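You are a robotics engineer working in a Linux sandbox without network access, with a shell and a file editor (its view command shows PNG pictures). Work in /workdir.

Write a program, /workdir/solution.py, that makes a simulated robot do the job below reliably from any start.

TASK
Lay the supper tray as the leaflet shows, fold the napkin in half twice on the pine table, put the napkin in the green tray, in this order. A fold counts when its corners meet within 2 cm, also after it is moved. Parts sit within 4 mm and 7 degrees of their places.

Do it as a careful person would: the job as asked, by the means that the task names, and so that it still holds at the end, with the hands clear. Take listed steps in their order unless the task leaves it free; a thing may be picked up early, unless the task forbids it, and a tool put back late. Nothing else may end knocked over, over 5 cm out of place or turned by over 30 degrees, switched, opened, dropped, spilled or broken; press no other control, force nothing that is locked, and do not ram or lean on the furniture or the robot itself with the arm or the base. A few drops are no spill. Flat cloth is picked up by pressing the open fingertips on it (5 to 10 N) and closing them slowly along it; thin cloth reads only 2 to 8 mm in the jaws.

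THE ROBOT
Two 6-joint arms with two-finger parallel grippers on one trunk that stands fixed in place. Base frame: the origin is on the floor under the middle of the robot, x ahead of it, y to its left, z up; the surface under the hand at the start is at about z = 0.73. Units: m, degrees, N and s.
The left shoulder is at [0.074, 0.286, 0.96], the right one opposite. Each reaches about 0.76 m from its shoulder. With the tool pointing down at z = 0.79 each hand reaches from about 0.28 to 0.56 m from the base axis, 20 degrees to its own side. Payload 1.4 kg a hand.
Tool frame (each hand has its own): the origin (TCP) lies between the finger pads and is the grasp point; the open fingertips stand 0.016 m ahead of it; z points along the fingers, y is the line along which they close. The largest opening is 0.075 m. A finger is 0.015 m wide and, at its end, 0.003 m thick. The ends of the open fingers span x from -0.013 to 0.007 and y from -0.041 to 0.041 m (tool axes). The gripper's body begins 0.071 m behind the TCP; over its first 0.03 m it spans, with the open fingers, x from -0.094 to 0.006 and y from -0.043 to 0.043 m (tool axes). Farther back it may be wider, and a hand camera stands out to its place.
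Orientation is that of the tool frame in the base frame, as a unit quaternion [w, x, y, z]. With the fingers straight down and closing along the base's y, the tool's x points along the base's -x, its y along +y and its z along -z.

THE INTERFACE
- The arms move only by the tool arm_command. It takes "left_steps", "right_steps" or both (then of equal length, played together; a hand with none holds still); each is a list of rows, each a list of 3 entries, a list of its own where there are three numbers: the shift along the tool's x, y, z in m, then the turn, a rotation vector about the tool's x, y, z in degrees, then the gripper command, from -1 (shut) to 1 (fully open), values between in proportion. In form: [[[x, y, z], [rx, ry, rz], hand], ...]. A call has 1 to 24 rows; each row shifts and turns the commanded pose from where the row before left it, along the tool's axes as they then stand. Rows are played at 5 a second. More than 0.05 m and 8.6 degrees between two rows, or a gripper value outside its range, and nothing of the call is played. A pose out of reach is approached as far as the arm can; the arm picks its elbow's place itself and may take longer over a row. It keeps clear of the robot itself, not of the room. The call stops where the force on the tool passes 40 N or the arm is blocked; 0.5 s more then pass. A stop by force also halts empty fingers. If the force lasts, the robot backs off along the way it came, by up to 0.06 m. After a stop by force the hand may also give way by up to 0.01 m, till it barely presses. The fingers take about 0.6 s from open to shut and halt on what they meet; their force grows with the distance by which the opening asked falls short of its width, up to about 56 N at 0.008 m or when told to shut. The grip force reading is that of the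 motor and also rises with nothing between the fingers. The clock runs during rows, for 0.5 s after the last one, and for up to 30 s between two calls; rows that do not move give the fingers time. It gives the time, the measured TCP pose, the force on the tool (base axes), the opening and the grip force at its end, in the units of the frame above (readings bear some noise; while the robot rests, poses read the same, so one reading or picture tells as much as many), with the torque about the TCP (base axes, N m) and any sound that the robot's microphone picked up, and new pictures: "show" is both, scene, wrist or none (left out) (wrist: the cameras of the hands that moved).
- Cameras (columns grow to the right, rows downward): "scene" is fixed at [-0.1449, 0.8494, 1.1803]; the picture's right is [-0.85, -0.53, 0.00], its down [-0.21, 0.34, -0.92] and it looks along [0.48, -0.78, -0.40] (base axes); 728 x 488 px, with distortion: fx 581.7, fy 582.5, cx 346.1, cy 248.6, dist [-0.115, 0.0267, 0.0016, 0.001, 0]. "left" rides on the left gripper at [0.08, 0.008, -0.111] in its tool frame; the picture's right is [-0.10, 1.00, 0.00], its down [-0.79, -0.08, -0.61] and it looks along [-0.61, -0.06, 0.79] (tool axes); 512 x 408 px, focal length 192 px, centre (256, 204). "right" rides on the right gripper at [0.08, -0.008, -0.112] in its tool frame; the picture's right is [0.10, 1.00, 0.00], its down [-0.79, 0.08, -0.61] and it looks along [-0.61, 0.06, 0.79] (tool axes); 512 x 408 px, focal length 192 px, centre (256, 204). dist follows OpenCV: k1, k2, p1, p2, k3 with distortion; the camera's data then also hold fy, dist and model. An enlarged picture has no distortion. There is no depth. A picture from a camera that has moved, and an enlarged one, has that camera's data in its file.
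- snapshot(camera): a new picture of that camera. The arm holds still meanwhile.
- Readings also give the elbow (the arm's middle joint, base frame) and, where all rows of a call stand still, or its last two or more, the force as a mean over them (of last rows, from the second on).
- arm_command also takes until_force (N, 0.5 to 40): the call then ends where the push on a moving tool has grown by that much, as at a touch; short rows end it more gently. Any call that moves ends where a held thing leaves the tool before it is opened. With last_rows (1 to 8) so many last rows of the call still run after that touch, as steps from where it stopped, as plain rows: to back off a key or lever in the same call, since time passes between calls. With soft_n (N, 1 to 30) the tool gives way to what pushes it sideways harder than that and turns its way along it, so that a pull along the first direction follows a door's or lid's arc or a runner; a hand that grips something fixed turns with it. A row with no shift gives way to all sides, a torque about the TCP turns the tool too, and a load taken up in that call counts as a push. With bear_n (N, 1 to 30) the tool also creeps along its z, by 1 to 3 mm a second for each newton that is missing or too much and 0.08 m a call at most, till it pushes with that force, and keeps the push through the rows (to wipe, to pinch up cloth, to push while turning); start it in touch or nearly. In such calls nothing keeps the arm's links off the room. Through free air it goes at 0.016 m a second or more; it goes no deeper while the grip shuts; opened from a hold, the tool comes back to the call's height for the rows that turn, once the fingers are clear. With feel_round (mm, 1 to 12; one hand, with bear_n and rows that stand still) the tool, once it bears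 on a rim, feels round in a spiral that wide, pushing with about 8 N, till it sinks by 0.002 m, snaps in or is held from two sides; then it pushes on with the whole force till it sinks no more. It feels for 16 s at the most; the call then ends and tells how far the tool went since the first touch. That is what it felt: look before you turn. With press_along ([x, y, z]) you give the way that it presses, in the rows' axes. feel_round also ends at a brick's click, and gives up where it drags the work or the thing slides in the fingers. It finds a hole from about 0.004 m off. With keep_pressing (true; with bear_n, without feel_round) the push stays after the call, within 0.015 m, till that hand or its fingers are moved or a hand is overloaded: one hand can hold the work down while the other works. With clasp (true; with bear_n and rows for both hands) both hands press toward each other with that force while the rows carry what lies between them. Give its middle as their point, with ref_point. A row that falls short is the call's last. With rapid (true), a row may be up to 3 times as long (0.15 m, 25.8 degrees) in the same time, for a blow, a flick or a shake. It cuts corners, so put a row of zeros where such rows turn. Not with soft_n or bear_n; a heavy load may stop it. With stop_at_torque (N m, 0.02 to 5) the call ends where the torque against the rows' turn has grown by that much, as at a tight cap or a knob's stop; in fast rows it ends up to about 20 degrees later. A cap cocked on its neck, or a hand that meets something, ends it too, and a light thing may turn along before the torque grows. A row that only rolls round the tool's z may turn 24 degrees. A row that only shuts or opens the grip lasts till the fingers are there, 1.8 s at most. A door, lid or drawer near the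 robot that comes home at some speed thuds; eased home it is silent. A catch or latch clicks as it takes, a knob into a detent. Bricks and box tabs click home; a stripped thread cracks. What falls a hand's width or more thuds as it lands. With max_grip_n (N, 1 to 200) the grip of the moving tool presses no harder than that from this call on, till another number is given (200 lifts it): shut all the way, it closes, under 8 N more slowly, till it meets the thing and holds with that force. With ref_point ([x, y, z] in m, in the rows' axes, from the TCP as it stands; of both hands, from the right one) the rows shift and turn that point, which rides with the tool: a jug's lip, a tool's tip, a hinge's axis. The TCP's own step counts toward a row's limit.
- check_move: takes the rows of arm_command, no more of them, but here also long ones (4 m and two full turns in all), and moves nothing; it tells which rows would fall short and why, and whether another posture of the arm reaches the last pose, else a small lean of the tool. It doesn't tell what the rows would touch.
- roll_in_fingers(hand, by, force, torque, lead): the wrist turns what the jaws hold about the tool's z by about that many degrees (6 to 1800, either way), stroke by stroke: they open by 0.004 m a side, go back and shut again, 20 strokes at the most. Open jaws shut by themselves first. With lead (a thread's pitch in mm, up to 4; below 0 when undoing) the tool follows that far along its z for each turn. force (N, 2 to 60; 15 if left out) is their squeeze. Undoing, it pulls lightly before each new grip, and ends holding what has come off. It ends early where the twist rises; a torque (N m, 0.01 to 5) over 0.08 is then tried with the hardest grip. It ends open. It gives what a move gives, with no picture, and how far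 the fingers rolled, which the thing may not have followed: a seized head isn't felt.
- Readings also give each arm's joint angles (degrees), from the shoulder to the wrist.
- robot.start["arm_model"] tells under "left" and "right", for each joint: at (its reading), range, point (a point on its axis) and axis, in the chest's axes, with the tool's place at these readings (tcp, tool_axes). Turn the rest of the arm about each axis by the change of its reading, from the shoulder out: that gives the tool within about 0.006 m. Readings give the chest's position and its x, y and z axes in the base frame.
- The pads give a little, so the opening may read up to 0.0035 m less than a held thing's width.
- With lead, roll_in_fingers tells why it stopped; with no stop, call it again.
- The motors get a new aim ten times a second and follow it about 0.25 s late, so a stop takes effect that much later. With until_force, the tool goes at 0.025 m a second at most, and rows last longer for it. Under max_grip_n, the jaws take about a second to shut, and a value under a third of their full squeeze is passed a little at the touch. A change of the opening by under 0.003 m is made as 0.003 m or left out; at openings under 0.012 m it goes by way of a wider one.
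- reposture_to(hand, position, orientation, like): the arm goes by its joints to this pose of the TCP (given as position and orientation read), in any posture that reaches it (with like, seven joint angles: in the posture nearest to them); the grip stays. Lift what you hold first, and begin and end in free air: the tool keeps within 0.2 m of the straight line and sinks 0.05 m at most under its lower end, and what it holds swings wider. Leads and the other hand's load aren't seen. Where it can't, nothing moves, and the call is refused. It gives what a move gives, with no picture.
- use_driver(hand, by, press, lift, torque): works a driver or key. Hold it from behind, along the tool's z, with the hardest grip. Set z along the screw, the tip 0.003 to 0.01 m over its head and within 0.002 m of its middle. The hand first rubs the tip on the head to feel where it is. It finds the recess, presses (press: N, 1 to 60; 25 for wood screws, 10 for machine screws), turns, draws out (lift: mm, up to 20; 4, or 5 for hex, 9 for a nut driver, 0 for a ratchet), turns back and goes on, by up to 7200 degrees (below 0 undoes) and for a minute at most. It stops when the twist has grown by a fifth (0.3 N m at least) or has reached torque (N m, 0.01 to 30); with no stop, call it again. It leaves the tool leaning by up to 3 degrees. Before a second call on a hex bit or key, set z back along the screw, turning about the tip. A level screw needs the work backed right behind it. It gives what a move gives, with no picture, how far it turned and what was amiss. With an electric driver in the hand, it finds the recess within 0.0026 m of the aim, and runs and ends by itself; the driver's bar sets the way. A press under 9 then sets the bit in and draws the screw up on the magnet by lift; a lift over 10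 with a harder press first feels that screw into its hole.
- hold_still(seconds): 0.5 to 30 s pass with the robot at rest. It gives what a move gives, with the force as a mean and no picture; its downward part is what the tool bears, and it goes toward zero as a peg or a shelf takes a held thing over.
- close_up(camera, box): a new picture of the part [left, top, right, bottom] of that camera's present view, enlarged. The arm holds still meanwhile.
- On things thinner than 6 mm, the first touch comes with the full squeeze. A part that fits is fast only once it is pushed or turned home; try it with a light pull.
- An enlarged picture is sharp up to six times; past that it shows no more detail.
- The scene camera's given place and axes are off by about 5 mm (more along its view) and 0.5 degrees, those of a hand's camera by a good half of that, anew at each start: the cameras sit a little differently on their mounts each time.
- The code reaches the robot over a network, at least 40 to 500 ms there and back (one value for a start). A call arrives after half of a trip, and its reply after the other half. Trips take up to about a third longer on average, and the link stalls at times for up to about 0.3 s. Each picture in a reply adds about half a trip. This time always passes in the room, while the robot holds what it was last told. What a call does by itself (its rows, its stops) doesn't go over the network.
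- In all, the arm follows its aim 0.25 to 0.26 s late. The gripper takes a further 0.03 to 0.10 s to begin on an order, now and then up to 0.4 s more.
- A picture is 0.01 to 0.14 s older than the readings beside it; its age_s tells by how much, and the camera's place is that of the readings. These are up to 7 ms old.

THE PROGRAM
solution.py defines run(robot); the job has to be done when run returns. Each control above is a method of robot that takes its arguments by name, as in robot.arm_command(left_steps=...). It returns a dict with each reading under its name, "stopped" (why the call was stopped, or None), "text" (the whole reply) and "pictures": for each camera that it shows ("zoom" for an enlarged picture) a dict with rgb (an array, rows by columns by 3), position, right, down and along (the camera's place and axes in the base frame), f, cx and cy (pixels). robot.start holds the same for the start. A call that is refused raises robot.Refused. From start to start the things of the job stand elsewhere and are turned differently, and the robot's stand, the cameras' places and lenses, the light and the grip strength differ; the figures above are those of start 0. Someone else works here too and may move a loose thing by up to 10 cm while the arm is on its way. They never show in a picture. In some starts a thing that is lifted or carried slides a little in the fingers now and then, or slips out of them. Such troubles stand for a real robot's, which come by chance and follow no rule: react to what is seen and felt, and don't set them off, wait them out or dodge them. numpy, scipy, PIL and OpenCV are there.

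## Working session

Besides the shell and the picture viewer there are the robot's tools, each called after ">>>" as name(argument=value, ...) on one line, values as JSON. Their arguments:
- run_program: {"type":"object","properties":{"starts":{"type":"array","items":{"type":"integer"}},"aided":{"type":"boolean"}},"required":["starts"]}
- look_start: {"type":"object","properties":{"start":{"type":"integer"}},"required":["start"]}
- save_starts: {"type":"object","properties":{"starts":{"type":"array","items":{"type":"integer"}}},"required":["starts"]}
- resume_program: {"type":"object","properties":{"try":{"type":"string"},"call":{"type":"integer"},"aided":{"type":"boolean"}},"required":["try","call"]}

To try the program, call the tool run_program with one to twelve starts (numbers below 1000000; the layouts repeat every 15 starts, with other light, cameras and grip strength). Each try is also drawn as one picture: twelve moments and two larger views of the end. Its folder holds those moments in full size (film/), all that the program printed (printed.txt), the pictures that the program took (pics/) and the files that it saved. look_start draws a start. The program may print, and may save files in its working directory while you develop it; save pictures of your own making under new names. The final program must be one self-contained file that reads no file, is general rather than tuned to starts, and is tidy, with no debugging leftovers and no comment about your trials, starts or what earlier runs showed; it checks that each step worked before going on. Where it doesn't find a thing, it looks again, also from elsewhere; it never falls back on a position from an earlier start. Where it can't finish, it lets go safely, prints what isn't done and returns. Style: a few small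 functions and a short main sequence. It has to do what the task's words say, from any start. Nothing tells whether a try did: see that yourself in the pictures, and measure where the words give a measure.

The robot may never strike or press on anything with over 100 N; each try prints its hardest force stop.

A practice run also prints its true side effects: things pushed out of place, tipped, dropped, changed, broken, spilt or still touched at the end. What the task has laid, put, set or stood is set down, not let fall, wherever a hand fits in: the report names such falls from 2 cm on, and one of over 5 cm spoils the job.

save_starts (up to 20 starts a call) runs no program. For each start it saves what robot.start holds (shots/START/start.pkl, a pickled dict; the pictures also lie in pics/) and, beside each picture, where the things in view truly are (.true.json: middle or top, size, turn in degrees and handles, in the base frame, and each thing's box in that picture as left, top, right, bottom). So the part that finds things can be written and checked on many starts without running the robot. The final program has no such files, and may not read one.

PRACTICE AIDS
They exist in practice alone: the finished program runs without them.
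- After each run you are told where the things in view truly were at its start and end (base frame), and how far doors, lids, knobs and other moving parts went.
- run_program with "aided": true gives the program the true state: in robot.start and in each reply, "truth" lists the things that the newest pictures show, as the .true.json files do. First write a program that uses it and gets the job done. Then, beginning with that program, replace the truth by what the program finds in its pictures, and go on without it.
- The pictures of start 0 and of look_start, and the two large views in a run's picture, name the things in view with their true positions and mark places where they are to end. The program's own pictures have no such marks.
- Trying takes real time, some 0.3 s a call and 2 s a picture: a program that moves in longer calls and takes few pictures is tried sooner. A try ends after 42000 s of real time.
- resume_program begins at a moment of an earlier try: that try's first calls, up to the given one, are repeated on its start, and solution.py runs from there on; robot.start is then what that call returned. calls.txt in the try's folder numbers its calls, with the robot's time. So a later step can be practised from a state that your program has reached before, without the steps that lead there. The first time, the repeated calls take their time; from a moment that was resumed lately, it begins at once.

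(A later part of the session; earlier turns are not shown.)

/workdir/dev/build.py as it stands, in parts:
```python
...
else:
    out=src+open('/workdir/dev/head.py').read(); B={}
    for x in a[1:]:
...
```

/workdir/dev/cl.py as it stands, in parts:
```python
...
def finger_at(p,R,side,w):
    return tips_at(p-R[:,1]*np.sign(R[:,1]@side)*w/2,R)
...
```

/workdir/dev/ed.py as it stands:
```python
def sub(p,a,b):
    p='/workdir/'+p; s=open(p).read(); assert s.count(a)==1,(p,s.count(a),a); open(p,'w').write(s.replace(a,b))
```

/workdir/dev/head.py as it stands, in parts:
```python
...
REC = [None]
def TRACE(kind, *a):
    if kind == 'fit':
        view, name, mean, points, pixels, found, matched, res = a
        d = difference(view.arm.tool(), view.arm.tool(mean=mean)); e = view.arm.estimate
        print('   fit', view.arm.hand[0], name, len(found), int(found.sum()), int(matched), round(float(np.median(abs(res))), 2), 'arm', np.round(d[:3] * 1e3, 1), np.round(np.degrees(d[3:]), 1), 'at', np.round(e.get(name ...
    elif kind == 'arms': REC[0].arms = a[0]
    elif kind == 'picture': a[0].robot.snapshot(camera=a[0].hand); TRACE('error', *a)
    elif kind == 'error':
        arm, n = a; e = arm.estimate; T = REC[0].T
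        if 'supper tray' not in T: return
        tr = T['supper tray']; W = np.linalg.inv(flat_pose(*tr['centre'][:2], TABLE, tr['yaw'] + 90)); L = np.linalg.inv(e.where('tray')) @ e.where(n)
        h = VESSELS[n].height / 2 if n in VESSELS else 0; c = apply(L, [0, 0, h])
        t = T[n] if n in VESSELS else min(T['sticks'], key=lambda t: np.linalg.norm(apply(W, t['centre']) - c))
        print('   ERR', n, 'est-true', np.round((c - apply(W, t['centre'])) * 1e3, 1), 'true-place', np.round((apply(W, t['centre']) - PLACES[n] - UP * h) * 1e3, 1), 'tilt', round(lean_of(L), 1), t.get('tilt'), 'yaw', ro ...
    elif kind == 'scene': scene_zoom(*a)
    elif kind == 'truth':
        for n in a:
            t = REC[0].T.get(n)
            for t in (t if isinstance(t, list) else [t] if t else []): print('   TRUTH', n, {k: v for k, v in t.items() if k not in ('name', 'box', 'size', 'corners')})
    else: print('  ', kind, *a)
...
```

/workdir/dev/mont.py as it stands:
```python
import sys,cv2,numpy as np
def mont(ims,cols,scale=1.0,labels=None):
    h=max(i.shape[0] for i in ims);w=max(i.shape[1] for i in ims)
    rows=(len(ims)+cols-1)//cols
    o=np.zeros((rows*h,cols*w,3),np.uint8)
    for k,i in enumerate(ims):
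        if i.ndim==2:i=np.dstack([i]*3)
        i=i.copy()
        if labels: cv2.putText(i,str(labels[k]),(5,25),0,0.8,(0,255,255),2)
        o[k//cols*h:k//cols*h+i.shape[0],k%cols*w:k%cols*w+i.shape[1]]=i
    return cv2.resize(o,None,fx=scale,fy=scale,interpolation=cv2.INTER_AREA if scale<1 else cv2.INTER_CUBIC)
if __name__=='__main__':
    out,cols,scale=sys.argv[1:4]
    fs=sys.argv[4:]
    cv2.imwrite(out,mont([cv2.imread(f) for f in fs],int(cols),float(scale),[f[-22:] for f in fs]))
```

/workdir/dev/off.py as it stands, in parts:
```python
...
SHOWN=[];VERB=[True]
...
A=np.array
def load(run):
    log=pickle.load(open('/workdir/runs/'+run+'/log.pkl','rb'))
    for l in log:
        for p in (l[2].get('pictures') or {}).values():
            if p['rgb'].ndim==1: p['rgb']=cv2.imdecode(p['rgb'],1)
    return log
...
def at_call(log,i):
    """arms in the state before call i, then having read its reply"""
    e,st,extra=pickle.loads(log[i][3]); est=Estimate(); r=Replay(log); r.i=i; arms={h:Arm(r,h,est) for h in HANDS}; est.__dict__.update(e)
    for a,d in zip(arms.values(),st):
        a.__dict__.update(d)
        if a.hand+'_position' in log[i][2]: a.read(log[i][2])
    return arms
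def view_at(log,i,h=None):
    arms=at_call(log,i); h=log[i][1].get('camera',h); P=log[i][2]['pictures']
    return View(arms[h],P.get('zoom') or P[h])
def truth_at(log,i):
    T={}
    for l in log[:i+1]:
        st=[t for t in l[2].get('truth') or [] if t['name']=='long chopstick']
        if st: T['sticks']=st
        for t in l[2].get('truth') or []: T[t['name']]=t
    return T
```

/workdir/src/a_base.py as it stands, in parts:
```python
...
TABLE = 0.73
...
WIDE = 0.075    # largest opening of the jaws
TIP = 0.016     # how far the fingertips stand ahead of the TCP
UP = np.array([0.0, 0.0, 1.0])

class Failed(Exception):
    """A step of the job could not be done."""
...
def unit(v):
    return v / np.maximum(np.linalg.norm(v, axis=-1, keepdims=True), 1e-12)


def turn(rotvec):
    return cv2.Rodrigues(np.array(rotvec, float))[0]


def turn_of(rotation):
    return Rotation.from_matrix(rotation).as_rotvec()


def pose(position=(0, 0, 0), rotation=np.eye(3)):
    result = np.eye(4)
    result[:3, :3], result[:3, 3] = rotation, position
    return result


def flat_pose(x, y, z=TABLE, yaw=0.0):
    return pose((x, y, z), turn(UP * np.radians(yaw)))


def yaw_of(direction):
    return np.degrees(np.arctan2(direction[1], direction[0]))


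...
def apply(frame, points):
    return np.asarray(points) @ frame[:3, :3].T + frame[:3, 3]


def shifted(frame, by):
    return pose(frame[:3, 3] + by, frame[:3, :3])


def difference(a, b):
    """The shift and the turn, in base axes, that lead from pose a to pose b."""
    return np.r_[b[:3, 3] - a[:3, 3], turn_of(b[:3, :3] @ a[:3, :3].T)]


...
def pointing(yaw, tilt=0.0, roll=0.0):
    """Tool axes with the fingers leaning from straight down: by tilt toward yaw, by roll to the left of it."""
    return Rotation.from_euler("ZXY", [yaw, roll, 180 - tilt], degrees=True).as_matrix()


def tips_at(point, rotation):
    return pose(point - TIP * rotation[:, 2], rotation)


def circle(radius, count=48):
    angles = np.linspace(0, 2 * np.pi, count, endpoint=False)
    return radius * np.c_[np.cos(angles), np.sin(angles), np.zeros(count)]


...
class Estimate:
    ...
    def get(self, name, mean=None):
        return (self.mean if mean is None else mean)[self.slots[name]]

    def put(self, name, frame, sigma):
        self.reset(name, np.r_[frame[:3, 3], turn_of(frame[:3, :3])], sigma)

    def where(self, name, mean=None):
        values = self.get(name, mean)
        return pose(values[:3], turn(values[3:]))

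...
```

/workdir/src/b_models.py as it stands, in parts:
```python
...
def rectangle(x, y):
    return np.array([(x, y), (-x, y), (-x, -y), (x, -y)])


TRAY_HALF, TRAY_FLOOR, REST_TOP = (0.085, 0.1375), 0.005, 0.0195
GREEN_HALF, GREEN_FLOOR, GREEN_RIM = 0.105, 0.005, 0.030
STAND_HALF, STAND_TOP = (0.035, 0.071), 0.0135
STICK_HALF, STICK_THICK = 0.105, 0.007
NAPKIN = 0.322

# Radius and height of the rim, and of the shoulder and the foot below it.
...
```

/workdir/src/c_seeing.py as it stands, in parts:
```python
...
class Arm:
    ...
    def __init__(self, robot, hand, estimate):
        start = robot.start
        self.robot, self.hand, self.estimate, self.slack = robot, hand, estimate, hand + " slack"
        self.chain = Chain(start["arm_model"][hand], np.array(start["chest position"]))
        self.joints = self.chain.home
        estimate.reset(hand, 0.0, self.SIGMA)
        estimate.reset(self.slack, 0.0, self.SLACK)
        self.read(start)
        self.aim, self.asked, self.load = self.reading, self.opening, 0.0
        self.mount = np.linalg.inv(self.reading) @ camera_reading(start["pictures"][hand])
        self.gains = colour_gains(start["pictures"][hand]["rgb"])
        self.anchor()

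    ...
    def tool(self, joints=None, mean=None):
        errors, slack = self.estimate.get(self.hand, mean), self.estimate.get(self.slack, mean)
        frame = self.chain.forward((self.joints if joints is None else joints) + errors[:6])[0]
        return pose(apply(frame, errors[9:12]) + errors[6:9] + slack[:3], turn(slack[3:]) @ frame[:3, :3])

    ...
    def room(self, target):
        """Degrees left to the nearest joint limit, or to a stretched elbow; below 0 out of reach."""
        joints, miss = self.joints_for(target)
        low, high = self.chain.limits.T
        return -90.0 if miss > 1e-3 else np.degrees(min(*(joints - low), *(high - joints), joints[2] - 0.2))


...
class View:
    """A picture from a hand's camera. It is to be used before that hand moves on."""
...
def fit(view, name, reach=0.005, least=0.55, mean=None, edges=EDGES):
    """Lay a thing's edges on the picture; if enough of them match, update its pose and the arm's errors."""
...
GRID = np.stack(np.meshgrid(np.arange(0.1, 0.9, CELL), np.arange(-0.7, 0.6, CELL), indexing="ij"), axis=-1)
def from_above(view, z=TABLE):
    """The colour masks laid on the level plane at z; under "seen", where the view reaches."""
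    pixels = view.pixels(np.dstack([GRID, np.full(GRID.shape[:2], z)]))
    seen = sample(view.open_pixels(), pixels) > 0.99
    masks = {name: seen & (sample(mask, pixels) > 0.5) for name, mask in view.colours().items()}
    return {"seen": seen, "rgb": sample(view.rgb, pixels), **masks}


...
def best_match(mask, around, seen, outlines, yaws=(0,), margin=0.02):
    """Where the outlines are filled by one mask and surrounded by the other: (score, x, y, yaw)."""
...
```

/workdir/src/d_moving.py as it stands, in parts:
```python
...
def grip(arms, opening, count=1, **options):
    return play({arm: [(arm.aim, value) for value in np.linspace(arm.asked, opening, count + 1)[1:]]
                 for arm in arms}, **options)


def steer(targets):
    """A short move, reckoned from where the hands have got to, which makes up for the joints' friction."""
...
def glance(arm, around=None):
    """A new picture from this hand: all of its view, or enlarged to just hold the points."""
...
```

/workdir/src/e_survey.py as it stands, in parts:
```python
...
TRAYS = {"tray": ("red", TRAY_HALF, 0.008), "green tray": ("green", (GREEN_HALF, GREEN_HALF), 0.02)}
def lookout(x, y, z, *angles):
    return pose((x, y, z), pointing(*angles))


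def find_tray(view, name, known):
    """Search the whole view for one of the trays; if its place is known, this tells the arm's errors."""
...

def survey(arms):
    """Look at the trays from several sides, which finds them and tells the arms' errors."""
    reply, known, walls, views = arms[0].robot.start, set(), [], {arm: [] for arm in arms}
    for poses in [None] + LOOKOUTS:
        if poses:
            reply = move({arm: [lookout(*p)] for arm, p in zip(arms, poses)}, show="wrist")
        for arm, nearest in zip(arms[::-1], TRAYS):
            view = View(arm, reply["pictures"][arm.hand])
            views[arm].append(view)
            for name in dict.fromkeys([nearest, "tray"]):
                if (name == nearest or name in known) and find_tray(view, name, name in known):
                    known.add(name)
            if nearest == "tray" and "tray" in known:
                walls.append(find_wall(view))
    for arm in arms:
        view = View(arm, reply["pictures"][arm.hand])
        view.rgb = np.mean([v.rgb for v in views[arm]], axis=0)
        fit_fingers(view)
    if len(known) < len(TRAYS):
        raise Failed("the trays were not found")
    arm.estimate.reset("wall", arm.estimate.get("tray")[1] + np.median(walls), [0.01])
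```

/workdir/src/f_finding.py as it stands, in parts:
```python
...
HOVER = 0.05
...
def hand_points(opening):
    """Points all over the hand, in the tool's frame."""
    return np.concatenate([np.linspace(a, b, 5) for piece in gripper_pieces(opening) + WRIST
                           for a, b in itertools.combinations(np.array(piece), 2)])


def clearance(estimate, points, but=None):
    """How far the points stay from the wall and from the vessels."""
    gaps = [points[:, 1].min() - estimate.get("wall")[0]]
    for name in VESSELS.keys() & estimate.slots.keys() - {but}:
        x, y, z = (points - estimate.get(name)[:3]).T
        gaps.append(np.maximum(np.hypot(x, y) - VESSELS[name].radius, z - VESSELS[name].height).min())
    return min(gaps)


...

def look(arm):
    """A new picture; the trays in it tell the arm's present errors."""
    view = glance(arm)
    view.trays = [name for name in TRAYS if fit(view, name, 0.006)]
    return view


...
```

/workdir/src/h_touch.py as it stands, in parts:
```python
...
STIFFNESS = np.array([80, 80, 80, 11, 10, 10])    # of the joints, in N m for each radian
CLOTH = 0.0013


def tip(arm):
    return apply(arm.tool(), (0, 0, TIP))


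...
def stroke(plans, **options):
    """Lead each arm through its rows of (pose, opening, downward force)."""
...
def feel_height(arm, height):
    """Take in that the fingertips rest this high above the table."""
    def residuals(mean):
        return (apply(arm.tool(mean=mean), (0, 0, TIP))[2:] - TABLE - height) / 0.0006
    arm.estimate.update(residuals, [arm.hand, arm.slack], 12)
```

```bash
cd /workdir/dev && python3 - <<'E'
from ed import sub
sub('src/a_base.py','UP = np.array([0.0, 0.0, 1.0])','AHEAD, LEFT, UP = np.eye(3)')
sub('src/a_base.py','''def circle(radius''','''def finger_at(point, rotation, side, opening):
    """The tool's pose when the tip of the finger on that side is at the point."""
    return tips_at(point - rotation[:, 1] * np.sign(rotation[:, 1] @ side) * opening / 2, rotation)


def leaned(rotation, toward, degrees):
    return turn(np.cross(toward, UP) * np.radians(degrees)) @ rotation


def circle(radius''')
sub('src/b_models.py','''NAPKIN = 0.322
''','''NAPKIN, CLOTH = 0.322, 0.0013

# What stands in the hands' way: half its ground plan, its height, and how much it leans back.
Box = namedtuple("Box", "half height slope")
BOXES = {
    "tray": Box(TRAY_HALF, 0.012, 0),
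    "green tray": Box((GREEN_HALF, GREEN_HALF), GREEN_RIM, 0),
    "stand": Box((0.032, 0.095), 0.02, 0),
    "leaflet": Box((0.09, 0.21), 0.27, 0.7),
}
''')
sub('src/b_models.py','STAND_HALF, STAND_TOP = (0.035, 0.071), 0.0135\nSTICK_HALF, STICK_THICK = 0.105, 0.007','STICK_HALF, STICK_THICK, STAND_TOP = 0.105, 0.007, 0.0135')
sub('src/c_seeing.py','''        self.joints = self.chain.home
''','''        self.joints, self.side = self.chain.home, 1 if hand == "left" else -1
''')
sub('src/e_survey.py','''def survey(arms):''','''def overview(arms):
    """The colour masks of the whole table, each half as the hand above it sees it."""
    estimate = arms[0].estimate
    x = max(estimate.get("tray")[0] - 0.02, 0.27)
    y = (estimate.get("tray")[1] + estimate.get("green tray")[1]) / 2
    reply = move({arm: [lookout(x, y + 0.15 * arm.side, 1.03, -8 * arm.side, 15)] for arm in arms},
                 step=0.04, opening=WIDE, show="wrist")
    views = [View(arm, reply["pictures"][arm.hand]) for arm in arms]
    for view, (nearer, farther) in zip(views[::-1], itertools.permutations(TRAYS)):
        if not fit(view, nearer, 0.012):
            find_tray(view, nearer, False)
        fit(view, farther, 0.012)
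    left, right = map(from_above, views)
    on_left = left["seen"] & ((GRID[..., 1] > y) | ~right["seen"])
    return {name: np.where(on_left, left[name], right[name]) for name in left if name != "rgb"}


def find_obstacles(estimate, masks):
    """Find the chopsticks' stand by its dark rails, and the leaflet by its lower edge."""
    ahead, left = np.moveaxis(GRID - estimate.get("tray")[:2], -1, 0)
    dark = masks["brown"] & (left > TRAY_HALF[1] + 0.01) & (ahead < 0.2)
    rails = [rectangle(0.014, 0.06), *(rectangle(0.035, 0.006) + (0, y) for y in (-0.063, 0.063))]
    score, x, y, yaw = best_match(dark, ~dark, masks["seen"], rails, range(-40, 41, 4))
    TRACE("stand", np.round([score, x, y, yaw], 3))  # DEV
    if score > 0.25:
        estimate.put("stand", flat_pose(x, y, TABLE, yaw), [0.01] * 6)
    paper = ndimage.binary_opening(masks["white"], iterations=3) & (ahead > 0.2)
    foot = paper & np.roll(masks["wood"] | masks["cloth"], 7, axis=0)
    depth, width = BOXES["leaflet"].half
    score, x, y, yaw = best_match(foot, ~foot, masks["seen"], [rectangle(0.005, width)], range(-30, 31, 2))
    TRACE("leaflet", np.round([score, x, y, yaw], 3))  # DEV
    if score > 0.25:
        estimate.put("leaflet", flat_pose(x, y, TABLE, yaw) @ pose((depth - 0.007, 0, 0)), [0.01] * 6)


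def survey(arms):''')
sub('src/e_survey.py','''np.median(walls), [0.01])
''','''np.median(walls), [0.01])
    find_obstacles(arm.estimate, overview(arms))
''')
sub('src/f_finding.py','''def clearance(estimate, points, but=None):
    """How far the points stay from the wall and from the vessels."""
    gaps = [points[:, 1].min() - estimate.get("wall")[0]]
''','''def box_gaps(estimate, points, names):
    """How far each point stays from the nearest of these boxes."""
    gaps = np.ones(len(points))
    for name in estimate.slots.keys() & names:
        local, box = apply(np.linalg.inv(estimate.where(name)), points), BOXES[name]
        beside = (np.abs(local[:, :2] - np.outer(local[:, 2], (box.slope, 0))) - box.half).max(axis=1)
        gaps = np.minimum(gaps, np.maximum(beside, local[:, 2] - box.height))
    return gaps


def clearance(estimate, points, but=None):
    """How far the points stay from the wall, the leaflet and the vessels."""
    gaps = [points[:, 1].min() - estimate.get("wall")[0], box_gaps(estimate, points, ["leaflet"]).min()]
''')
sub('src/f_finding.py','''def look(arm):
    """A new picture; the trays in it tell the arm's present errors."""
    view = glance(arm)
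    view.trays = [name for name in TRAYS if fit(view, name, 0.006)]
    return view
''','''def look(arm, reply=None):
    """The reply's picture, or else a new one; the trays in it tell the arm's present errors."""
    view = View(arm, reply["pictures"][arm.hand]) if reply else glance(arm)
    for name in TRAYS:
        fit(view, name, 0.007)
    return view
''')
sub('src/h_touch.py','CLOTH = 0.0013\n','')
E
cat >> ../src/h_touch.py <<'E'
def reaching(arm, points, choices, opening):
    """The first of these tool axes that takes the fingertips to all the points with ease, or else the best."""
    body = hand_points(opening)
    body = body[body[:, 2] < -0.03]

    def ease_of(target):
        placed = apply(target, body)
        gap = min(clearance(arm.estimate, placed), box_gaps(arm.estimate, placed, BOXES).min(),
                  placed[:, 2].min() - TABLE)
        return min(arm.room(target) / 22, gap / 0.01, 1)

    merits = []
    for axes in choices:
        merits.append(min(ease_of(tips_at(point, axes)) for point in points))
        if merits[-1] == 1:
            break
    TRACE("reaching", arm.hand, int(np.argmax(merits)), round(max(merits), 2))  # DEV
    if max(merits) < 0.1:
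        raise Failed("the napkin is out of reach")
    return choices[np.argmax(merits)]


def hover(targets, opening):
    """Bring the hands above these poses; what each sees from there."""
    reply = move({arm: [shifted(target, height * UP) for height in (0.07, HOVER) if height == HOVER or all(
        other.room(shifted(own, height * UP)) > 0 for other, own in targets.items())]
                  for arm, target in targets.items()}, opening=opening, show="wrist")
    return {arm: look(arm, reply) for arm in targets}


def press(targets, force):
    """Set the fingertips down at these poses and let them bear on the table."""
    move({arm: [shifted(target, 0.022 * UP)] for arm, target in targets.items()}, step=0.02, max_grip_n=200)
    stages = list(zip((0.012, 0.005, 0, 0, 0, 0), np.array([0, 0, 0, 1, 2, 3]) * force / 3))
    stroke({arm: [(shifted(target, height * UP), arm.asked, load) for height, load in stages]
            for arm, target in targets.items()})
    TRACE("drift", "press", targets)  # DEV


def ease_off(targets, *heights):
    """Take the load off the fingertips, which press at these poses, and raise them."""
    TRACE("drift", "ease", targets)  # DEV
    stroke({arm: [(target, arm.asked, arm.load / 2)]
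            + [(shifted(target, height * UP), arm.asked, 0) for height in (0, *heights)]
            for arm, target in targets.items()})


def shut(arms, height, **options):
    """Shut the jaws on the gathered cloth, with the fingertips clear of the table so that they draw no more in."""
    if max(abs(tip(arm)[2] - TABLE - height) for arm in arms) > 0.0015:
        steer({arm: shifted(arm.tool(), (TABLE + height - tip(arm)[2]) * UP) for arm in arms})
    reply = grip(arms, 0.0, 4, **options)
    TRACE("HELD", [round(a.opening * 1e3, 1) for a in arms], [float(round((tip(a)[2] - TABLE) * 1e3, 1)) for a in arms])  # DEV
    return reply


def check_held(arms, least=0.0004):
    if min(arm.opening for arm in arms) < least:
        raise Failed("the napkin is not in the fingers")


E
cat > ../src/i_napkin.py <<'E'
# ---------------------------------------------------------------- spreading the napkin

# The napkin's corners in its own frame: far left, near left, near right, far right.
SQUARE = np.pad(rectangle(1, 1), ((0, 0), (0, 1)))


def cloth_points(masks, frame):
    """The points that the napkin covers, in a frame that lies on it or near it."""
    blue = ndimage.binary_opening(masks["cloth"])
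    patches = ndimage.label(ndimage.binary_dilation(blue, iterations=5))[0]
    nearness = np.exp(-np.sum((GRID[blue] - frame[:2, 3]) ** 2, axis=1) / 0.2 ** 2)
    if nearness.sum() < 100:
        raise Failed("the napkin is not in sight")
    blue &= patches == np.bincount(patches[blue], nearness).argmax()
    striped = ndimage.binary_dilation(blue, np.ones((1, 9))) & (masks["cloth"] | masks["white"])
    return (GRID[striped] - frame[:2, 3]) @ frame[:2, :2]


def find_napkin(arms, near=None):
    """The napkin's frame, its corners, and which of those lie clear of other things."""
    estimate = arms[0].estimate
    if near is None:
        near = (estimate.get("tray") + estimate.get("green tray"))[:3] / 2 + 0.12 * AHEAD
    points = cloth_points(overview(arms), pose(near))
    yaw = (cv2.minAreaRect(np.float32(points))[2] + 45) % 90 - 45
    farthest = (points @ apply(flat_pose(0, 0, 0, yaw), SQUARE)[:, :2].T).argmax(axis=0)
    corners = np.c_[points[farthest] + near[:2], np.full(4, TABLE)]
    clear = box_gaps(estimate, corners + 0.01 * UP, ["green tray", "stand"]) > 0.003
    TRACE("corners", corners, clear)  # DEV
    return corners, clear


def frame_of(corners, model, weights=(1, 1, 1, 1)):
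    """The level frame in which the model's corners come nearest to these."""
    middles = [np.average(points, axis=0, weights=weights) for points in (corners, model)]
    seen, own = ((points - middle) @ (1, 1j, 0) for points, middle in zip((corners, model), middles))
    return flat_pose(*middles[0], np.angle(np.sum(weights * seen * own.conj()), deg=True)) @ pose(-middles[1])


def free_place(estimate, half, gaps, wish, stiffness):
    """The frame near the wish where a rectangle best keeps these gaps, and by how much it beats the wish."""
    def cost(middles, yaw):
        total = (middles - wish[:2, 3]) ** 2 @ stiffness + (0.0009 * yaw) ** 2
        total += 0.2 * np.maximum(middles[:, 0] - 0.56, 0) ** 2
        for name in gaps.keys() & estimate.slots.keys():
            other = estimate.where(name)
            axes = np.c_[flat_pose(0, 0, 0, yaw)[:2, :2], other[:2, :2]]
            apart = np.abs((middles - other[:2, 3]) @ axes) - np.abs(axes.T @ axes) @ np.r_[half, BOXES[name].half]
            total += np.maximum(gaps[name] - apart.max(axis=1), 0) ** 2
        return np.sqrt(total.min()), *middles[total.argmin()], yaw

    nearby = GRID[np.abs(GRID - wish[:2, 3]).max(axis=2) < 0.15]
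    least, x, y, yaw = min(cost(nearby, yaw) for yaw in range(-20, 21))
    return flat_pose(x, y, TABLE, yaw), cost(wish[None, :2, 3], yaw_of(wish[:3, 0]))[0] - least


def pull(ways):
    """Press each hand's fingertips on the cloth at one point and draw it to the other."""
    axes = {}
    for arm, ends in ways.items():
        yaw = yaw_of(ends[1] - arm.chain.points[0])
        axes[arm] = reaching(arm, [*ends, *(ends + HOVER * UP)],
                             [pointing(yaw, tilt) for tilt in range(15, 46, 5)], 0.014)
    starts = {arm: tips_at(ends[0] + CLOTH * UP, axes[arm]) for arm, ends in ways.items()}
    # The soft joints trail by some millimetres. Going ahead before going aside clears the tray's corner.
    shifts = {arm: end - begin + 0.004 * unit(end - begin) for arm, (begin, end) in ways.items()}
    shares = np.linspace(0, 1, 3 + int(max(map(np.linalg.norm, shifts.values())) / 0.008))[1:]
    hover(starts, 0.014)
    press(starts, 5)
    stroke({arm: [(shifted(starts[arm], shift * share ** np.array([0.8, 1.5, 1])), arm.asked, 5) for share in shares]
            for arm, shift in shifts.items()})
    ease_off({arm: shifted(starts[arm], shift) for arm, shift in shifts.items()}, 0.008, 0.025, HOVER)


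def spread_napkin(arms):
    """Draw the napkin flat and clear of the other things; its frame."""
    estimate, model = arms[0].estimate, SQUARE * NAPKIN / 2
    gaps = {"green tray": 0.018, "tray": 0.002, "stand": 0.014, "leaflet": 0.012}
    for pulls_left in range(8, -1, -1):
        corners, clear = find_napkin(arms)
        frame = frame_of(corners, model, clear + 0.05)
        place, gain = free_place(estimate, model[0, :2], gaps, frame, (0.002, 0.002))
        slack, *pair = max((clear[i] * clear[j] * (np.linalg.norm(model[i] - model[j])
                                                   - np.linalg.norm(corners[i] - corners[j])), i, j)
                           for i, j in itertools.product((0, 1), (2, 3)))
        TRACE("NOTE spread", np.round(difference(frame, place)[[0, 1, 5]] * [1e3, 1e3, 57.3]), "gain", round(gain * 1e3), "slack", round(slack * 1e3), pair)  # DEV
        if not pulls_left or (slack < 0.016 and gain < 0.005):
            return frame
        if slack > 0.016:
            inward = -0.028 * SQUARE[pair]
            begins, ends = corners[pair] + inward @ frame[:3, :3].T, apply(place, model[pair] + inward)
        else:
            lead = 0.06 if (place - frame)[0, 3] > -0.005 else -0.04
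            spots = np.array([(lead, 0.09, 0), (lead, -0.12, 0)])
            begins, ends = apply(frame, spots), apply(place, spots)
        pull({arm: np.array(way) for arm, way in zip(arms, zip(begins, ends))})


E
cat > ../src/j_folding.py <<'E'
# ---------------------------------------------------------------- folding the napkin

def extent(values):
    if len(values) < 10:
        raise Failed("the napkin's edge is not in sight")
    return np.quantile(values, (0.002, 0.998))


def side_of(view, frame):
    """Of the napkin's side at this frame's origin: where it begins and ends along x, and where it lies along y."""
    x, y = cloth_points(from_above(view), frame).T
    outward = y * view.arm.side
    near, far = extent(x[(outward < -0.02) & (outward > -0.06)])
    TRACE("side", view.arm.hand, round(near * 1e3), round(far * 1e3))  # DEV
    return near, far, view.arm.side * extent(outward[np.abs(x) < 0.03])[1]


def pinch_fold_line(arms, frame):
    """Pinch up a ridge across the napkin's middle, one hand at each side; the hands' axes."""
    wide, narrow, force, inset = 0.053, 0.022, 9, 0.016
    sides = {arm: frame @ pose((0, arm.side * NAPKIN / 2, 0)) for arm in arms}
    spots = {arm: apply(side, (0, -arm.side * inset, CLOTH)) for arm, side in sides.items()}
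    axes = {arm: reaching(arm, [spot, spot + HOVER * UP],
                          [frame[:3, :3] @ pointing(-arm.side * yaw, tilt)
                           for yaw in (90, 82, 74) for tilt in range(5, 36, 5)], wide) for arm, spot in spots.items()}
    targets = {}
    for arm, view in hover({arm: tips_at(spots[arm], axes[arm]) for arm in arms}, wide).items():
        near, far, edge = side_of(view, sides[arm])
        if abs(far - near - NAPKIN) > 0.016 or abs(edge) > 0.025:
            raise Failed("the napkin does not lie flat under the hands")
        sides[arm] = sides[arm] @ pose(((near + far) / 2 + 0.0015, edge, 0))
        targets[arm] = tips_at(apply(sides[arm], (0, -arm.side * inset, CLOTH)), axes[arm])
    press(targets, force)
    for arm in arms:
        feel_height(arm, CLOTH)
    rub(targets, narrow)
    TRACE("napkin", "gathered")  # DEV
    ease_off(targets, 0.004, 0.008)
    reply = shut(arms, 0.006, show="wrist")
    TRACE("napkin", "pinched")  # DEV
    halves = [side_of(look(arm, reply), pose(tip(arm) + arm.side * inset * frame[:3, 1], frame[:3, :3]))[:2]
              for arm in arms]
    if np.abs(np.abs(halves) - (NAPKIN / 2 - RIDGE)).max() > 0.008:
        grip(arms, narrow)
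        press(targets, force)
        rub(targets, 0.064)
        ease_off(targets, 0.01, 0.03)
        raise Failed("the ridge is not in the napkin's middle")
    check_held(arms)
    return {arm: frame[:3, :3].T @ axes[arm] for arm in arms}


RIDGE = 0.018


def rub(targets, opening):
    """Slowly close or open the fingers while they press at these poses."""
    stroke({arm: [(target, width, arm.load) for width in np.linspace(arm.asked, opening, 7)[1:]]
            for arm, target in targets.items()})


def fold_across(arms):
    """The first fold: lift the napkin by its middle line and lay it down with both halves trailing."""
    estimate = arms[0].estimate
    frame = spread_napkin(arms)
    gaps = {"green tray": 0.05, "tray": 0.022, "stand": 0.025, "leaflet": 0.005}
    wish = flat_pose(estimate.get("tray")[0] + 0.22, -0.125)
    place = free_place(estimate, (0.1, NAPKIN / 2), gaps, wish, (0.002, 0.01))[0]
    TRACE("NOTE strip", np.round(place[:2, 3] - [estimate.get("tray")[0], 0], 3), round(yaw_of(place[:3, 0])))  # DEV
    axes = pinch_fold_line(arms, frame)
    half = np.linalg.norm(tip(arms[0]) - tip(arms[1])) / 2 + 0.001
    hem = apply(place, np.linspace((0.1, -half, 0.005), (0.1, half, 0.005), 9))
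    run = np.clip(box_gaps(estimate, hem + 0.05 * UP, ["leaflet"]).min() - 0.045, 0, 0.04)

    def station(arm, base, x, height, lean):
        point = apply(base, (x, arm.side * half, height))
        leans = sorted(range(0, 61, 5), key=lambda other: abs(other - lean))
        return tips_at(point, reaching(arm, [point], [base[:3, :3] @ leaned(axes[arm], AHEAD, a) for a in leans], 0))

    move({arm: [shifted(arm.tool(), 0.04 * UP), station(arm, frame, 0, 0.175, 10),
                station(arm, place, 0.1 + run, 0.17, 40)] for arm in arms}, step=0.02)
    check_held(arms)
    way = [(0.09 + run, 0.15, 40), (0.0, 0.10, 40), (-0.062, 0.03, 25), (-0.09, 0.012, 25)]
    move({arm: [station(arm, place, *stop) for stop in way] for arm in arms}, step=0.02)
    check_held(arms)
    move({arm: [shifted(arm.tool(), (-0.002, 0, 0.004))] for arm in arms}, opening=0.016)
    move({arm: [shifted(arm.tool(), by) for by in ((-0.006, 0, 0.025), (0, 0, 0.075))] for arm in arms}, step=0.015)
    return place[:3, 3]


def scoop_end(arm, end):
    """Gather both layers at this frame's origin: one finger holds them down, the other sweeps in from the table."""
    wide, narrow, force, depth = 0.048, 0.022, 6, 0.044
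    axes = reaching(arm, [apply(end, (0, -0.02, height)) for height in (0, HOVER)],
                    [end[:3, :3] @ pointing(yaw, tilt) for yaw in (0, 8, 16) for tilt in (20, 25, 30, 35)], wide)

    def sweep(opening):
        rolled = leaned(axes, -end[:3, 1], np.degrees(2 * CLOTH / (opening + 0.005)))
        return finger_at(apply(end, (0, -depth, 2 * CLOTH)), rolled, -end[:3, 1], opening)

    x, y = cloth_points(from_above(hover({arm: sweep(wide)}, wide)[arm]), end).T
    end = end @ pose((0, extent(y[np.abs(x) < 0.02])[1], 0))
    TRACE("NOTE end", round(extent(y[np.abs(x) < 0.02])[1] * 1e3))  # DEV
    press({arm: sweep(wide)}, force)
    feel_height(arm, CLOTH)
    TRACE("tips", arm)  # DEV
    stroke({arm: [(sweep(opening), opening, force) for opening in np.linspace(wide, narrow, 8)[1:]]})
    ease_off({arm: sweep(narrow)}, 0.004)
    shut([arm], 0.005)
    TRACE("tips", arm)  # DEV
    TRACE("napkin", "scooped")  # DEV
    check_held([arm], 0.0021)
    return axes


def fold_along(arms, near):
    """The second fold: roll the strip's left end over to its right end, low above the cloth, and stroke it out."""
    left, right = arms
    corners = find_napkin(arms, near)[0]
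    TRACE("napkin", "FOLD1")  # DEV
    strip = frame_of(corners, SQUARE * NAPKIN * (0.25, 0.5, 0), np.array([1, 0.2, 0.2, 1]))
    move({left: [lookout(0.34, 0.32, 0.93, -20, 10)]})
    axes = scoop_end(right, strip @ pose((0, NAPKIN / 2, 0)))
    end = strip @ pose((0, -NAPKIN / 2, 0))
    last = reaching(right, [apply(end, (0, y, 0.01)) for y in (-0.01, 0.04)],
                    [end[:3, :3] @ pointing(0, tilt) for tilt in (20, 25, 30, 15)], 0.016)

    def station(y, height):
        share = np.interp(y, (0.12, 0.25), (1, 0))
        return tips_at(apply(end, (0, y, height)), turn(share * turn_of(last @ axes.T)) @ axes)

    reply = move({right: [station(y, height) for y, height in ((0.277, 0.032), (0.242, 0.045), (0.12, 0.045), (0.08, 0.045))]},
                 step=0.012, show="wrist")
    check_held([right])
    x, y = cloth_points(from_above(look(right, reply)), end).T
    TRACE("NOTE right end", round(extent(y[np.abs(x) < 0.03])[0] * 1e3))  # DEV
    end = end @ pose((0, np.clip(extent(y[np.abs(x) < 0.03])[0], -0.03, 0.03), 0))
    TRACE("scene", apply(end, (0, 0.08, 0)), 0.14)  # DEV
    move({right: [station(0.056, 0.045), station(0.044, 0.018)]}, step=0.012, show="wrist")
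    TRACE("napkin", "down")  # DEV
    move({right: [station(0.042, 0.013)]}, step=0.006, opening=0.016)
    move({right: [station(-0.012, 0.011), station(-0.012, 0.05), station(0.03, 0.10)]}, step=0.012, show="wrist")
    TRACE("scene", apply(end, (0, 0.08, 0)), 0.14)  # DEV
    TRACE("napkin", "swept")  # DEV
    return apply(end, (0, NAPKIN / 4, 0))


def take_by_fold(arm, edge):
    """Slide one finger under the fold at this frame's origin and shut the other on it; the hand's axes."""
    wide, force, outward = 0.035, 1.5, edge[:3, 1]
    axes = reaching(arm, [apply(edge, (0, -0.03, height)) for height in (0.014, 0.014 + HOVER)],
                    [edge[:3, :3] @ leaned(pointing(0, tilt), -LEFT, lean)
                     for lean in (42, 47) for tilt in range(10, 36, 5)], wide)

    def below(y, opening=wide):
        return finger_at(apply(edge, (0, y, 0.002)), axes, outward, opening)

    view = hover({arm: below(0.012)}, wide)[arm]
    x, y = cloth_points(from_above(view, TABLE + 0.008), edge).T
    fold = extent(y[np.abs(x) < 0.012])[1]
    TRACE("NOTE edge", round(fold * 1e3))  # DEV
    press({arm: below(fold + 0.012)}, force)
    stroke({arm: [(below(fold + y), wide, force) for y in np.linspace(0.012, -0.014, 5)[1:]]})
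    TRACE("tips", arm)  # DEV
    stroke({arm: [(below(fold - 0.014, wide * share), wide * share, force * share) for share in np.linspace(1, 0, 7)[1:]]})
    TRACE("tips", arm)  # DEV
    TRACE("HELD", round(arm.opening * 1e3, 1))  # DEV
    TRACE("napkin", "held")  # DEV
    check_held([arm])
    return edge[:3, :3].T @ axes


def put_away(arms, near):
    """Take the folded napkin by its last fold, draw it over the green tray's rim and lay it down inside."""
    left, right = arms
    corners = find_napkin(arms, near)[0]
    TRACE("napkin", "FOLD2")  # DEV
    move({right: [lookout(0.33, -0.36, 0.93, 20, 5)]})
    axes = take_by_fold(left, frame_of(corners, SQUARE * NAPKIN / 4) @ pose((0, NAPKIN / 4, 0)))
    green = left.estimate.where("green tray")

    def station(y, height, raised):
        point = apply(green, (0, y, height))
        choices = [green[:3, :3] @ leaned(axes, LEFT, raised + more) for more in range(0, 41, 5)]
        return tips_at(point, reaching(left, [point], choices, 0.016))

    way = [(-0.17, 0.075, 0), (-0.07, 0.065, 0), (0, 0.055, 0), (0.066, 0.04, 12), (0.07, 0.025, 17)]
    move({left: [shifted(left.tool(), (0, 0.01, 0.04))] + [station(*stop) for stop in way]}, step=0.016)
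    check_held([left])
    grip([left], 0.016, 2)
    move({left: [station(0.1, 0.07, 17), station(0.08, 0.13, 30)]}, step=0.02)
    find_napkin(arms, green[:3, 3])
    TRACE("scene", green[:3, 3], 0.14)  # DEV
    TRACE("napkin", "TRAY")  # DEV


E
python3 - <<'E'
from ed import sub
sub('dev/head.py',"""    elif kind == 'scene':""","""    elif kind == 'drift': print('   drift', a[0], *['%s%s' % ((d[:3] * 1e3).round(1), np.degrees(d[3:]).round(1)) for d in (difference(g, m.tool()) for m, g in a[1].items())])
    elif kind == 'tips': a[0].robot.close_up(camera=a[0].hand, box=[126, 70, 386, 278])
    elif kind == 'napkin':
        t = REC[0].T.get('napkin')
        if t: print('  napkin', a[0], t['own_corners'], t['top_z'], t['lies_open'])
    elif kind == 'corners':
        t = REC[0].T.get('napkin'); print('   corners', (a[0][:, :2] * 1e3).round().astype(int).tolist(), *[(np.array(x) * 1).tolist() for x in a[1:]])
        if t: print('  napkin seen', t['own_corners'], t['top_z'], t['lies_open'])
    elif kind == 'scene':""")
E
cat > t28.py <<'E'
from off import *
from lay import truth
for s in (91,92,93,94,96,98,99,100,102,103):
    log=load('028_start%d'%s); arms=list(at_call(log,5).values()); e=arms[0].estimate
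    move=lambda *a,**k: log[5][2]
    VERB[0]=False; m=overview(arms); VERB[0]=True; t=truth_at(log,5)
    print('==',s,t['chopstick stand']['centre'][:2],t['chopstick stand']['yaw']+90)
    find_obstacles(e,m); VERB[0]=False
    C,cl=find_napkin(arms); W=e.where('tray')@np.linalg.inv(flat_pose(*t['supper tray']['centre'][:2]))
    f=frame_of(C,SQUARE*NAPKIN/2,cl+.05); t0=time.time()
    p,g=free_place(e,(.161,.161),{"green tray": 0.018, "tray": 0.002, "stand": 0.014, "leaflet": 0.012},f,(.002,.002))
    q,g2=free_place(e,(.1,.161),{"green tray": 0.05, "tray": 0.022, "stand": 0.025, "leaflet": 0.005},flat_pose(e.get("tray")[0] + 0.22, -0.125),(.002,.01))
    print('  ',((C-apply(W,t['napkin']['own_corners'])[[1,2,3,0]])[:,:2]*1e3).round().astype(int).tolist(),cl*1,'move',np.round(difference(f,p)[[0,1,5]]*[1e3,1e3,57.3]),round(g*1e3),'x',p[0,3].round(3),'strip',(q[:2,3]-[e.get('tray')[0],0]).round(3),round(yaw_of(q[:3,0])),round(time.time()-t0,1))
E
python3 t28.py
```

```text
Traceback (most recent call last):
  File "/workdir/dev/t28.py", line 6, in <module>
    VERB[0]=False; m=overview(arms); VERB[0]=True; t=truth_at(log,5)
                     ~~~~~~~~^^^^^^
  File "/workdir/src/e_survey.py", line 49, in overview
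    reply = move({arm: [lookout(x, y + 0.15 * arm.side, 1.03, -8 * arm.side, 15)] for arm in arms},
  File "/workdir/src/d_moving.py", line 57, in move
    reply = play({arm: own[1:] for arm, own in rows.items()}, **options)
  File "/workdir/src/d_moving.py", line 29, in play
    reply = arm.robot.arm_command(**steps, **options)
  File "/workdir/dev/off.py", line 32, in f
    s.i+=1; assert s.log[s.i][0]==n,(s.i,n,s.log[s.i][0]); return s.log[s.i][2]
                   ^^^^^^^^^^^^^^^^
AssertionError: (6, 'arm_command', 'check_move')
```

```bash
cd /workdir/dev && sed -i 's/^    move=lambda/    import off; off.move=lambda/' t28.py && python3 t28.py | paste - - - - | sed 's/\s\+/ /g'
```

```text
== 91 [0.239, 0.045] -16.0 stand [ 0.524 0.24 0.046 -16. ] leaflet [ 0.513 0.724 -0.132 6. ] [[-3, 1], [8, -1], [2, 3], [-9, 4]] [1 0 1 1] move [104. -43. 7.] 62 x 0.526 strip [ 0.219 -0.126] 0 0.3
== 92 [0.289, -0.043] 10.0 stand [ 0.466 0.286 -0.042 8. ] leaflet [ 0.622 0.694 -0.162 16. ] [[-5, 2], [5, 21], [7, 3], [-5, 6]] [1 0 1 1] move [ 22. -35. 3.] 34 x 0.48 strip [ 0.203 -0.138] 3 0.3
== 93 [0.252, 0.088] 11.0 stand [ 0.384 0.25 0.098 12. ] leaflet [ 0.59 0.714 -0.154 8. ] [[-3, 3], [3, 0], [3, 3], [-5, 9]] [1 1 1 1] move [55. -0. 12.] 68 x 0.476 strip [ 0.22 -0.126] 0 0.3
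== 94 [0.336, -0.054] 22.0 stand [ 0.511 0.332 -0.056 24. ] leaflet [ 0.602 0.792 -0.08 -10. ] [[-8, 4], [4, 0], [2, 4], [-7, 6]] [1 0 1 1] move [-2. -3. 7.] 19 x 0.566 strip [ 0.192 -0.094] 6 0.3
== 96 [0.305, -0.03] 6.0 stand [ 0.521 0.308 -0.024 4. ] leaflet [ 0.546 0.8 -0.11 2. ] [[-2, 2], [3, 2], [-1, 5], [-5, 5]] [1 1 1 1] move [ 76. -31. 6.] 37 x 0.57 strip [ 0.219 -0.126] 0 0.4
== 98 [0.254, 0.054] -2.0 stand [ 0.527 0.252 0.052 -4. ] leaflet [ 0.517 0.674 -0.11 10. ] [[-5, 4], [4, 3], [2, 2], [-9, 5]] [1 1 1 1] move [-30. -6. -1.] 26 x 0.458 strip [ 0.22 -0.126] 0 0.4
== 99 [0.338, 0.011] 3.0 stand [0.509 0.338 0.014 4. ] leaflet [ 0.552 0.808 -0.046 -2. ] [[-4, 2], [-3, -3], [3, 3], [-8, 19]] [1 1 1 1] move [ 10. -29. 4.] 42 x 0.552 strip [ 0.198 -0.094] 4 0.4
== 100 [0.357, -0.082] 4.0 stand [ 0.34 0.356 -0.072 4. ] leaflet [ 0.584 0.756 -0.15 0. ] [[-6, 4], [6, 3], [2, 6], [-5, 4]] [1 0 1 1] move [ 44. -44. 5.] 74 x 0.568 strip [ 0.187 -0.108] 7 0.5
== 102 [0.222, -0.09] 11.0 stand [ 0.517 0.22 -0.09 16. ] leaflet [ 0.562 0.726 -0.23 4. ] [[-4, 1], [14, 1], [3, 2], [-7, 4]] [1 0 1 1] move [ 69. -56. 6.] 72 x 0.53 strip [ 0.22 -0.126] 0 0.4
== 103 [0.242, 0.091] 24.0 stand [ 0.475 0.242 0.092 24. ] leaflet [ 0.566 0.708 -0.176 -12. ] [[-2, 2], [2, 3], [2, 2], [-8, 4]] [1 1 1 1] move [29. 0. -9.] 27 x 0.486 strip [ 0.219 -0.126] 0 0.4
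```

```bash
cd /workdir/dev; python3 - <<'E'
from ed import sub
sub('src/i_napkin.py','''    corners = np.c_[points[farthest] + near[:2], np.full(4, TABLE)]
''','''    corners = np.c_[points[farthest] + near[:2], np.full(4, TABLE)] + 0.003 * SQUARE    # blur rounds them off
''')
E
cat > t29.py <<'E'
from off import *
import re
VERB[0]=False
cases=[]
for d in sorted(glob.glob('/workdir/runs/027*')+glob.glob('/workdir/runs/012*')):
    n=0
    for l in open(d+'/out.txt'):
        m=re.match(r'#(\d+)',l)
        if m: n=int(m[1])
        m=re.match(r'\s+off (\w+ \w+) \[(.*)\] (\S+)',l)
        if m and 'chop' not in m[1] and np.linalg.norm(A(m[2].split(),float))<15: cases.append((d.split('/')[-1],n,m[1],A(m[2].split(),float),float(m[3])))
out=[];logs={}
for run,n,name,o,t in cases:
    if run not in logs: logs={run:load(run)}
    log=logs[run]
    if log[n][0]!='close_up': continue
    T=truth_at(log,n); keep=[log[0]]+[log[n]]
    out.append((run,n,name,o,t,keep,T[name],T['supper tray']))
pickle.dump(out,open('/tmp/placed.pkl','wb'))
bad=[c for c in out if c[4]>3.5]; print(len(out),len(bad))
for run,n,name,o,t,log,tt,tr in bad[:60:max(1,len(bad)//8)][:8]:
    v=view_at(log,1); fit(v,name,.008,.6); print(run,n,name,o,t,TRACE.last,tt.get('tilt'))
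cv2.imwrite('m1.jpg',mont([cv2.resize(i,(420,int(420*i.shape[0]/i.shape[1])),interpolation=cv2.INTER_AREA) for i in SHOWN],4,1))
E
python3 t29.py
```

```text
87 39
012_start45 52 rice bowl [ 0.5  1.2 -2.1] 4.2 ('rice bowl', 42, 39, 31, 0.28) 0
012_start49 161 relish dish [ 1.7  0.9 -1.5] 6.3 ('relish dish', 48, 48, 43, 0.26) 0
012_start52 134 relish dish [-0.7  2.3 -1.6] 6.5 ('relish dish', 48, 48, 42, 0.25) 0
012_start56 41 rice bowl [ 0.7  0.9 -2.1] 4.2 ('rice bowl', 44, 41, 33, 0.24) 0
012_start58 132 relish dish [ 0.2  1.5 -1.9] 6.7 ('relish dish', 48, 48, 43, 0.2) 0
027_start30 101 relish dish [ 0.9 -6.3  1.9] 5.8 ('relish dish', 48, 44, 42, 0.17) 11
027_start33 131 rice bowl [ 2.5  1.4 -3.7] 5.8 ('rice bowl', 41, 36, 31, 0.35) 0
027_start35 134 relish dish [ 4.7 -0.5  3.7] 9.6 ('relish dish', 48, 48, 46, 0.27) 13
```

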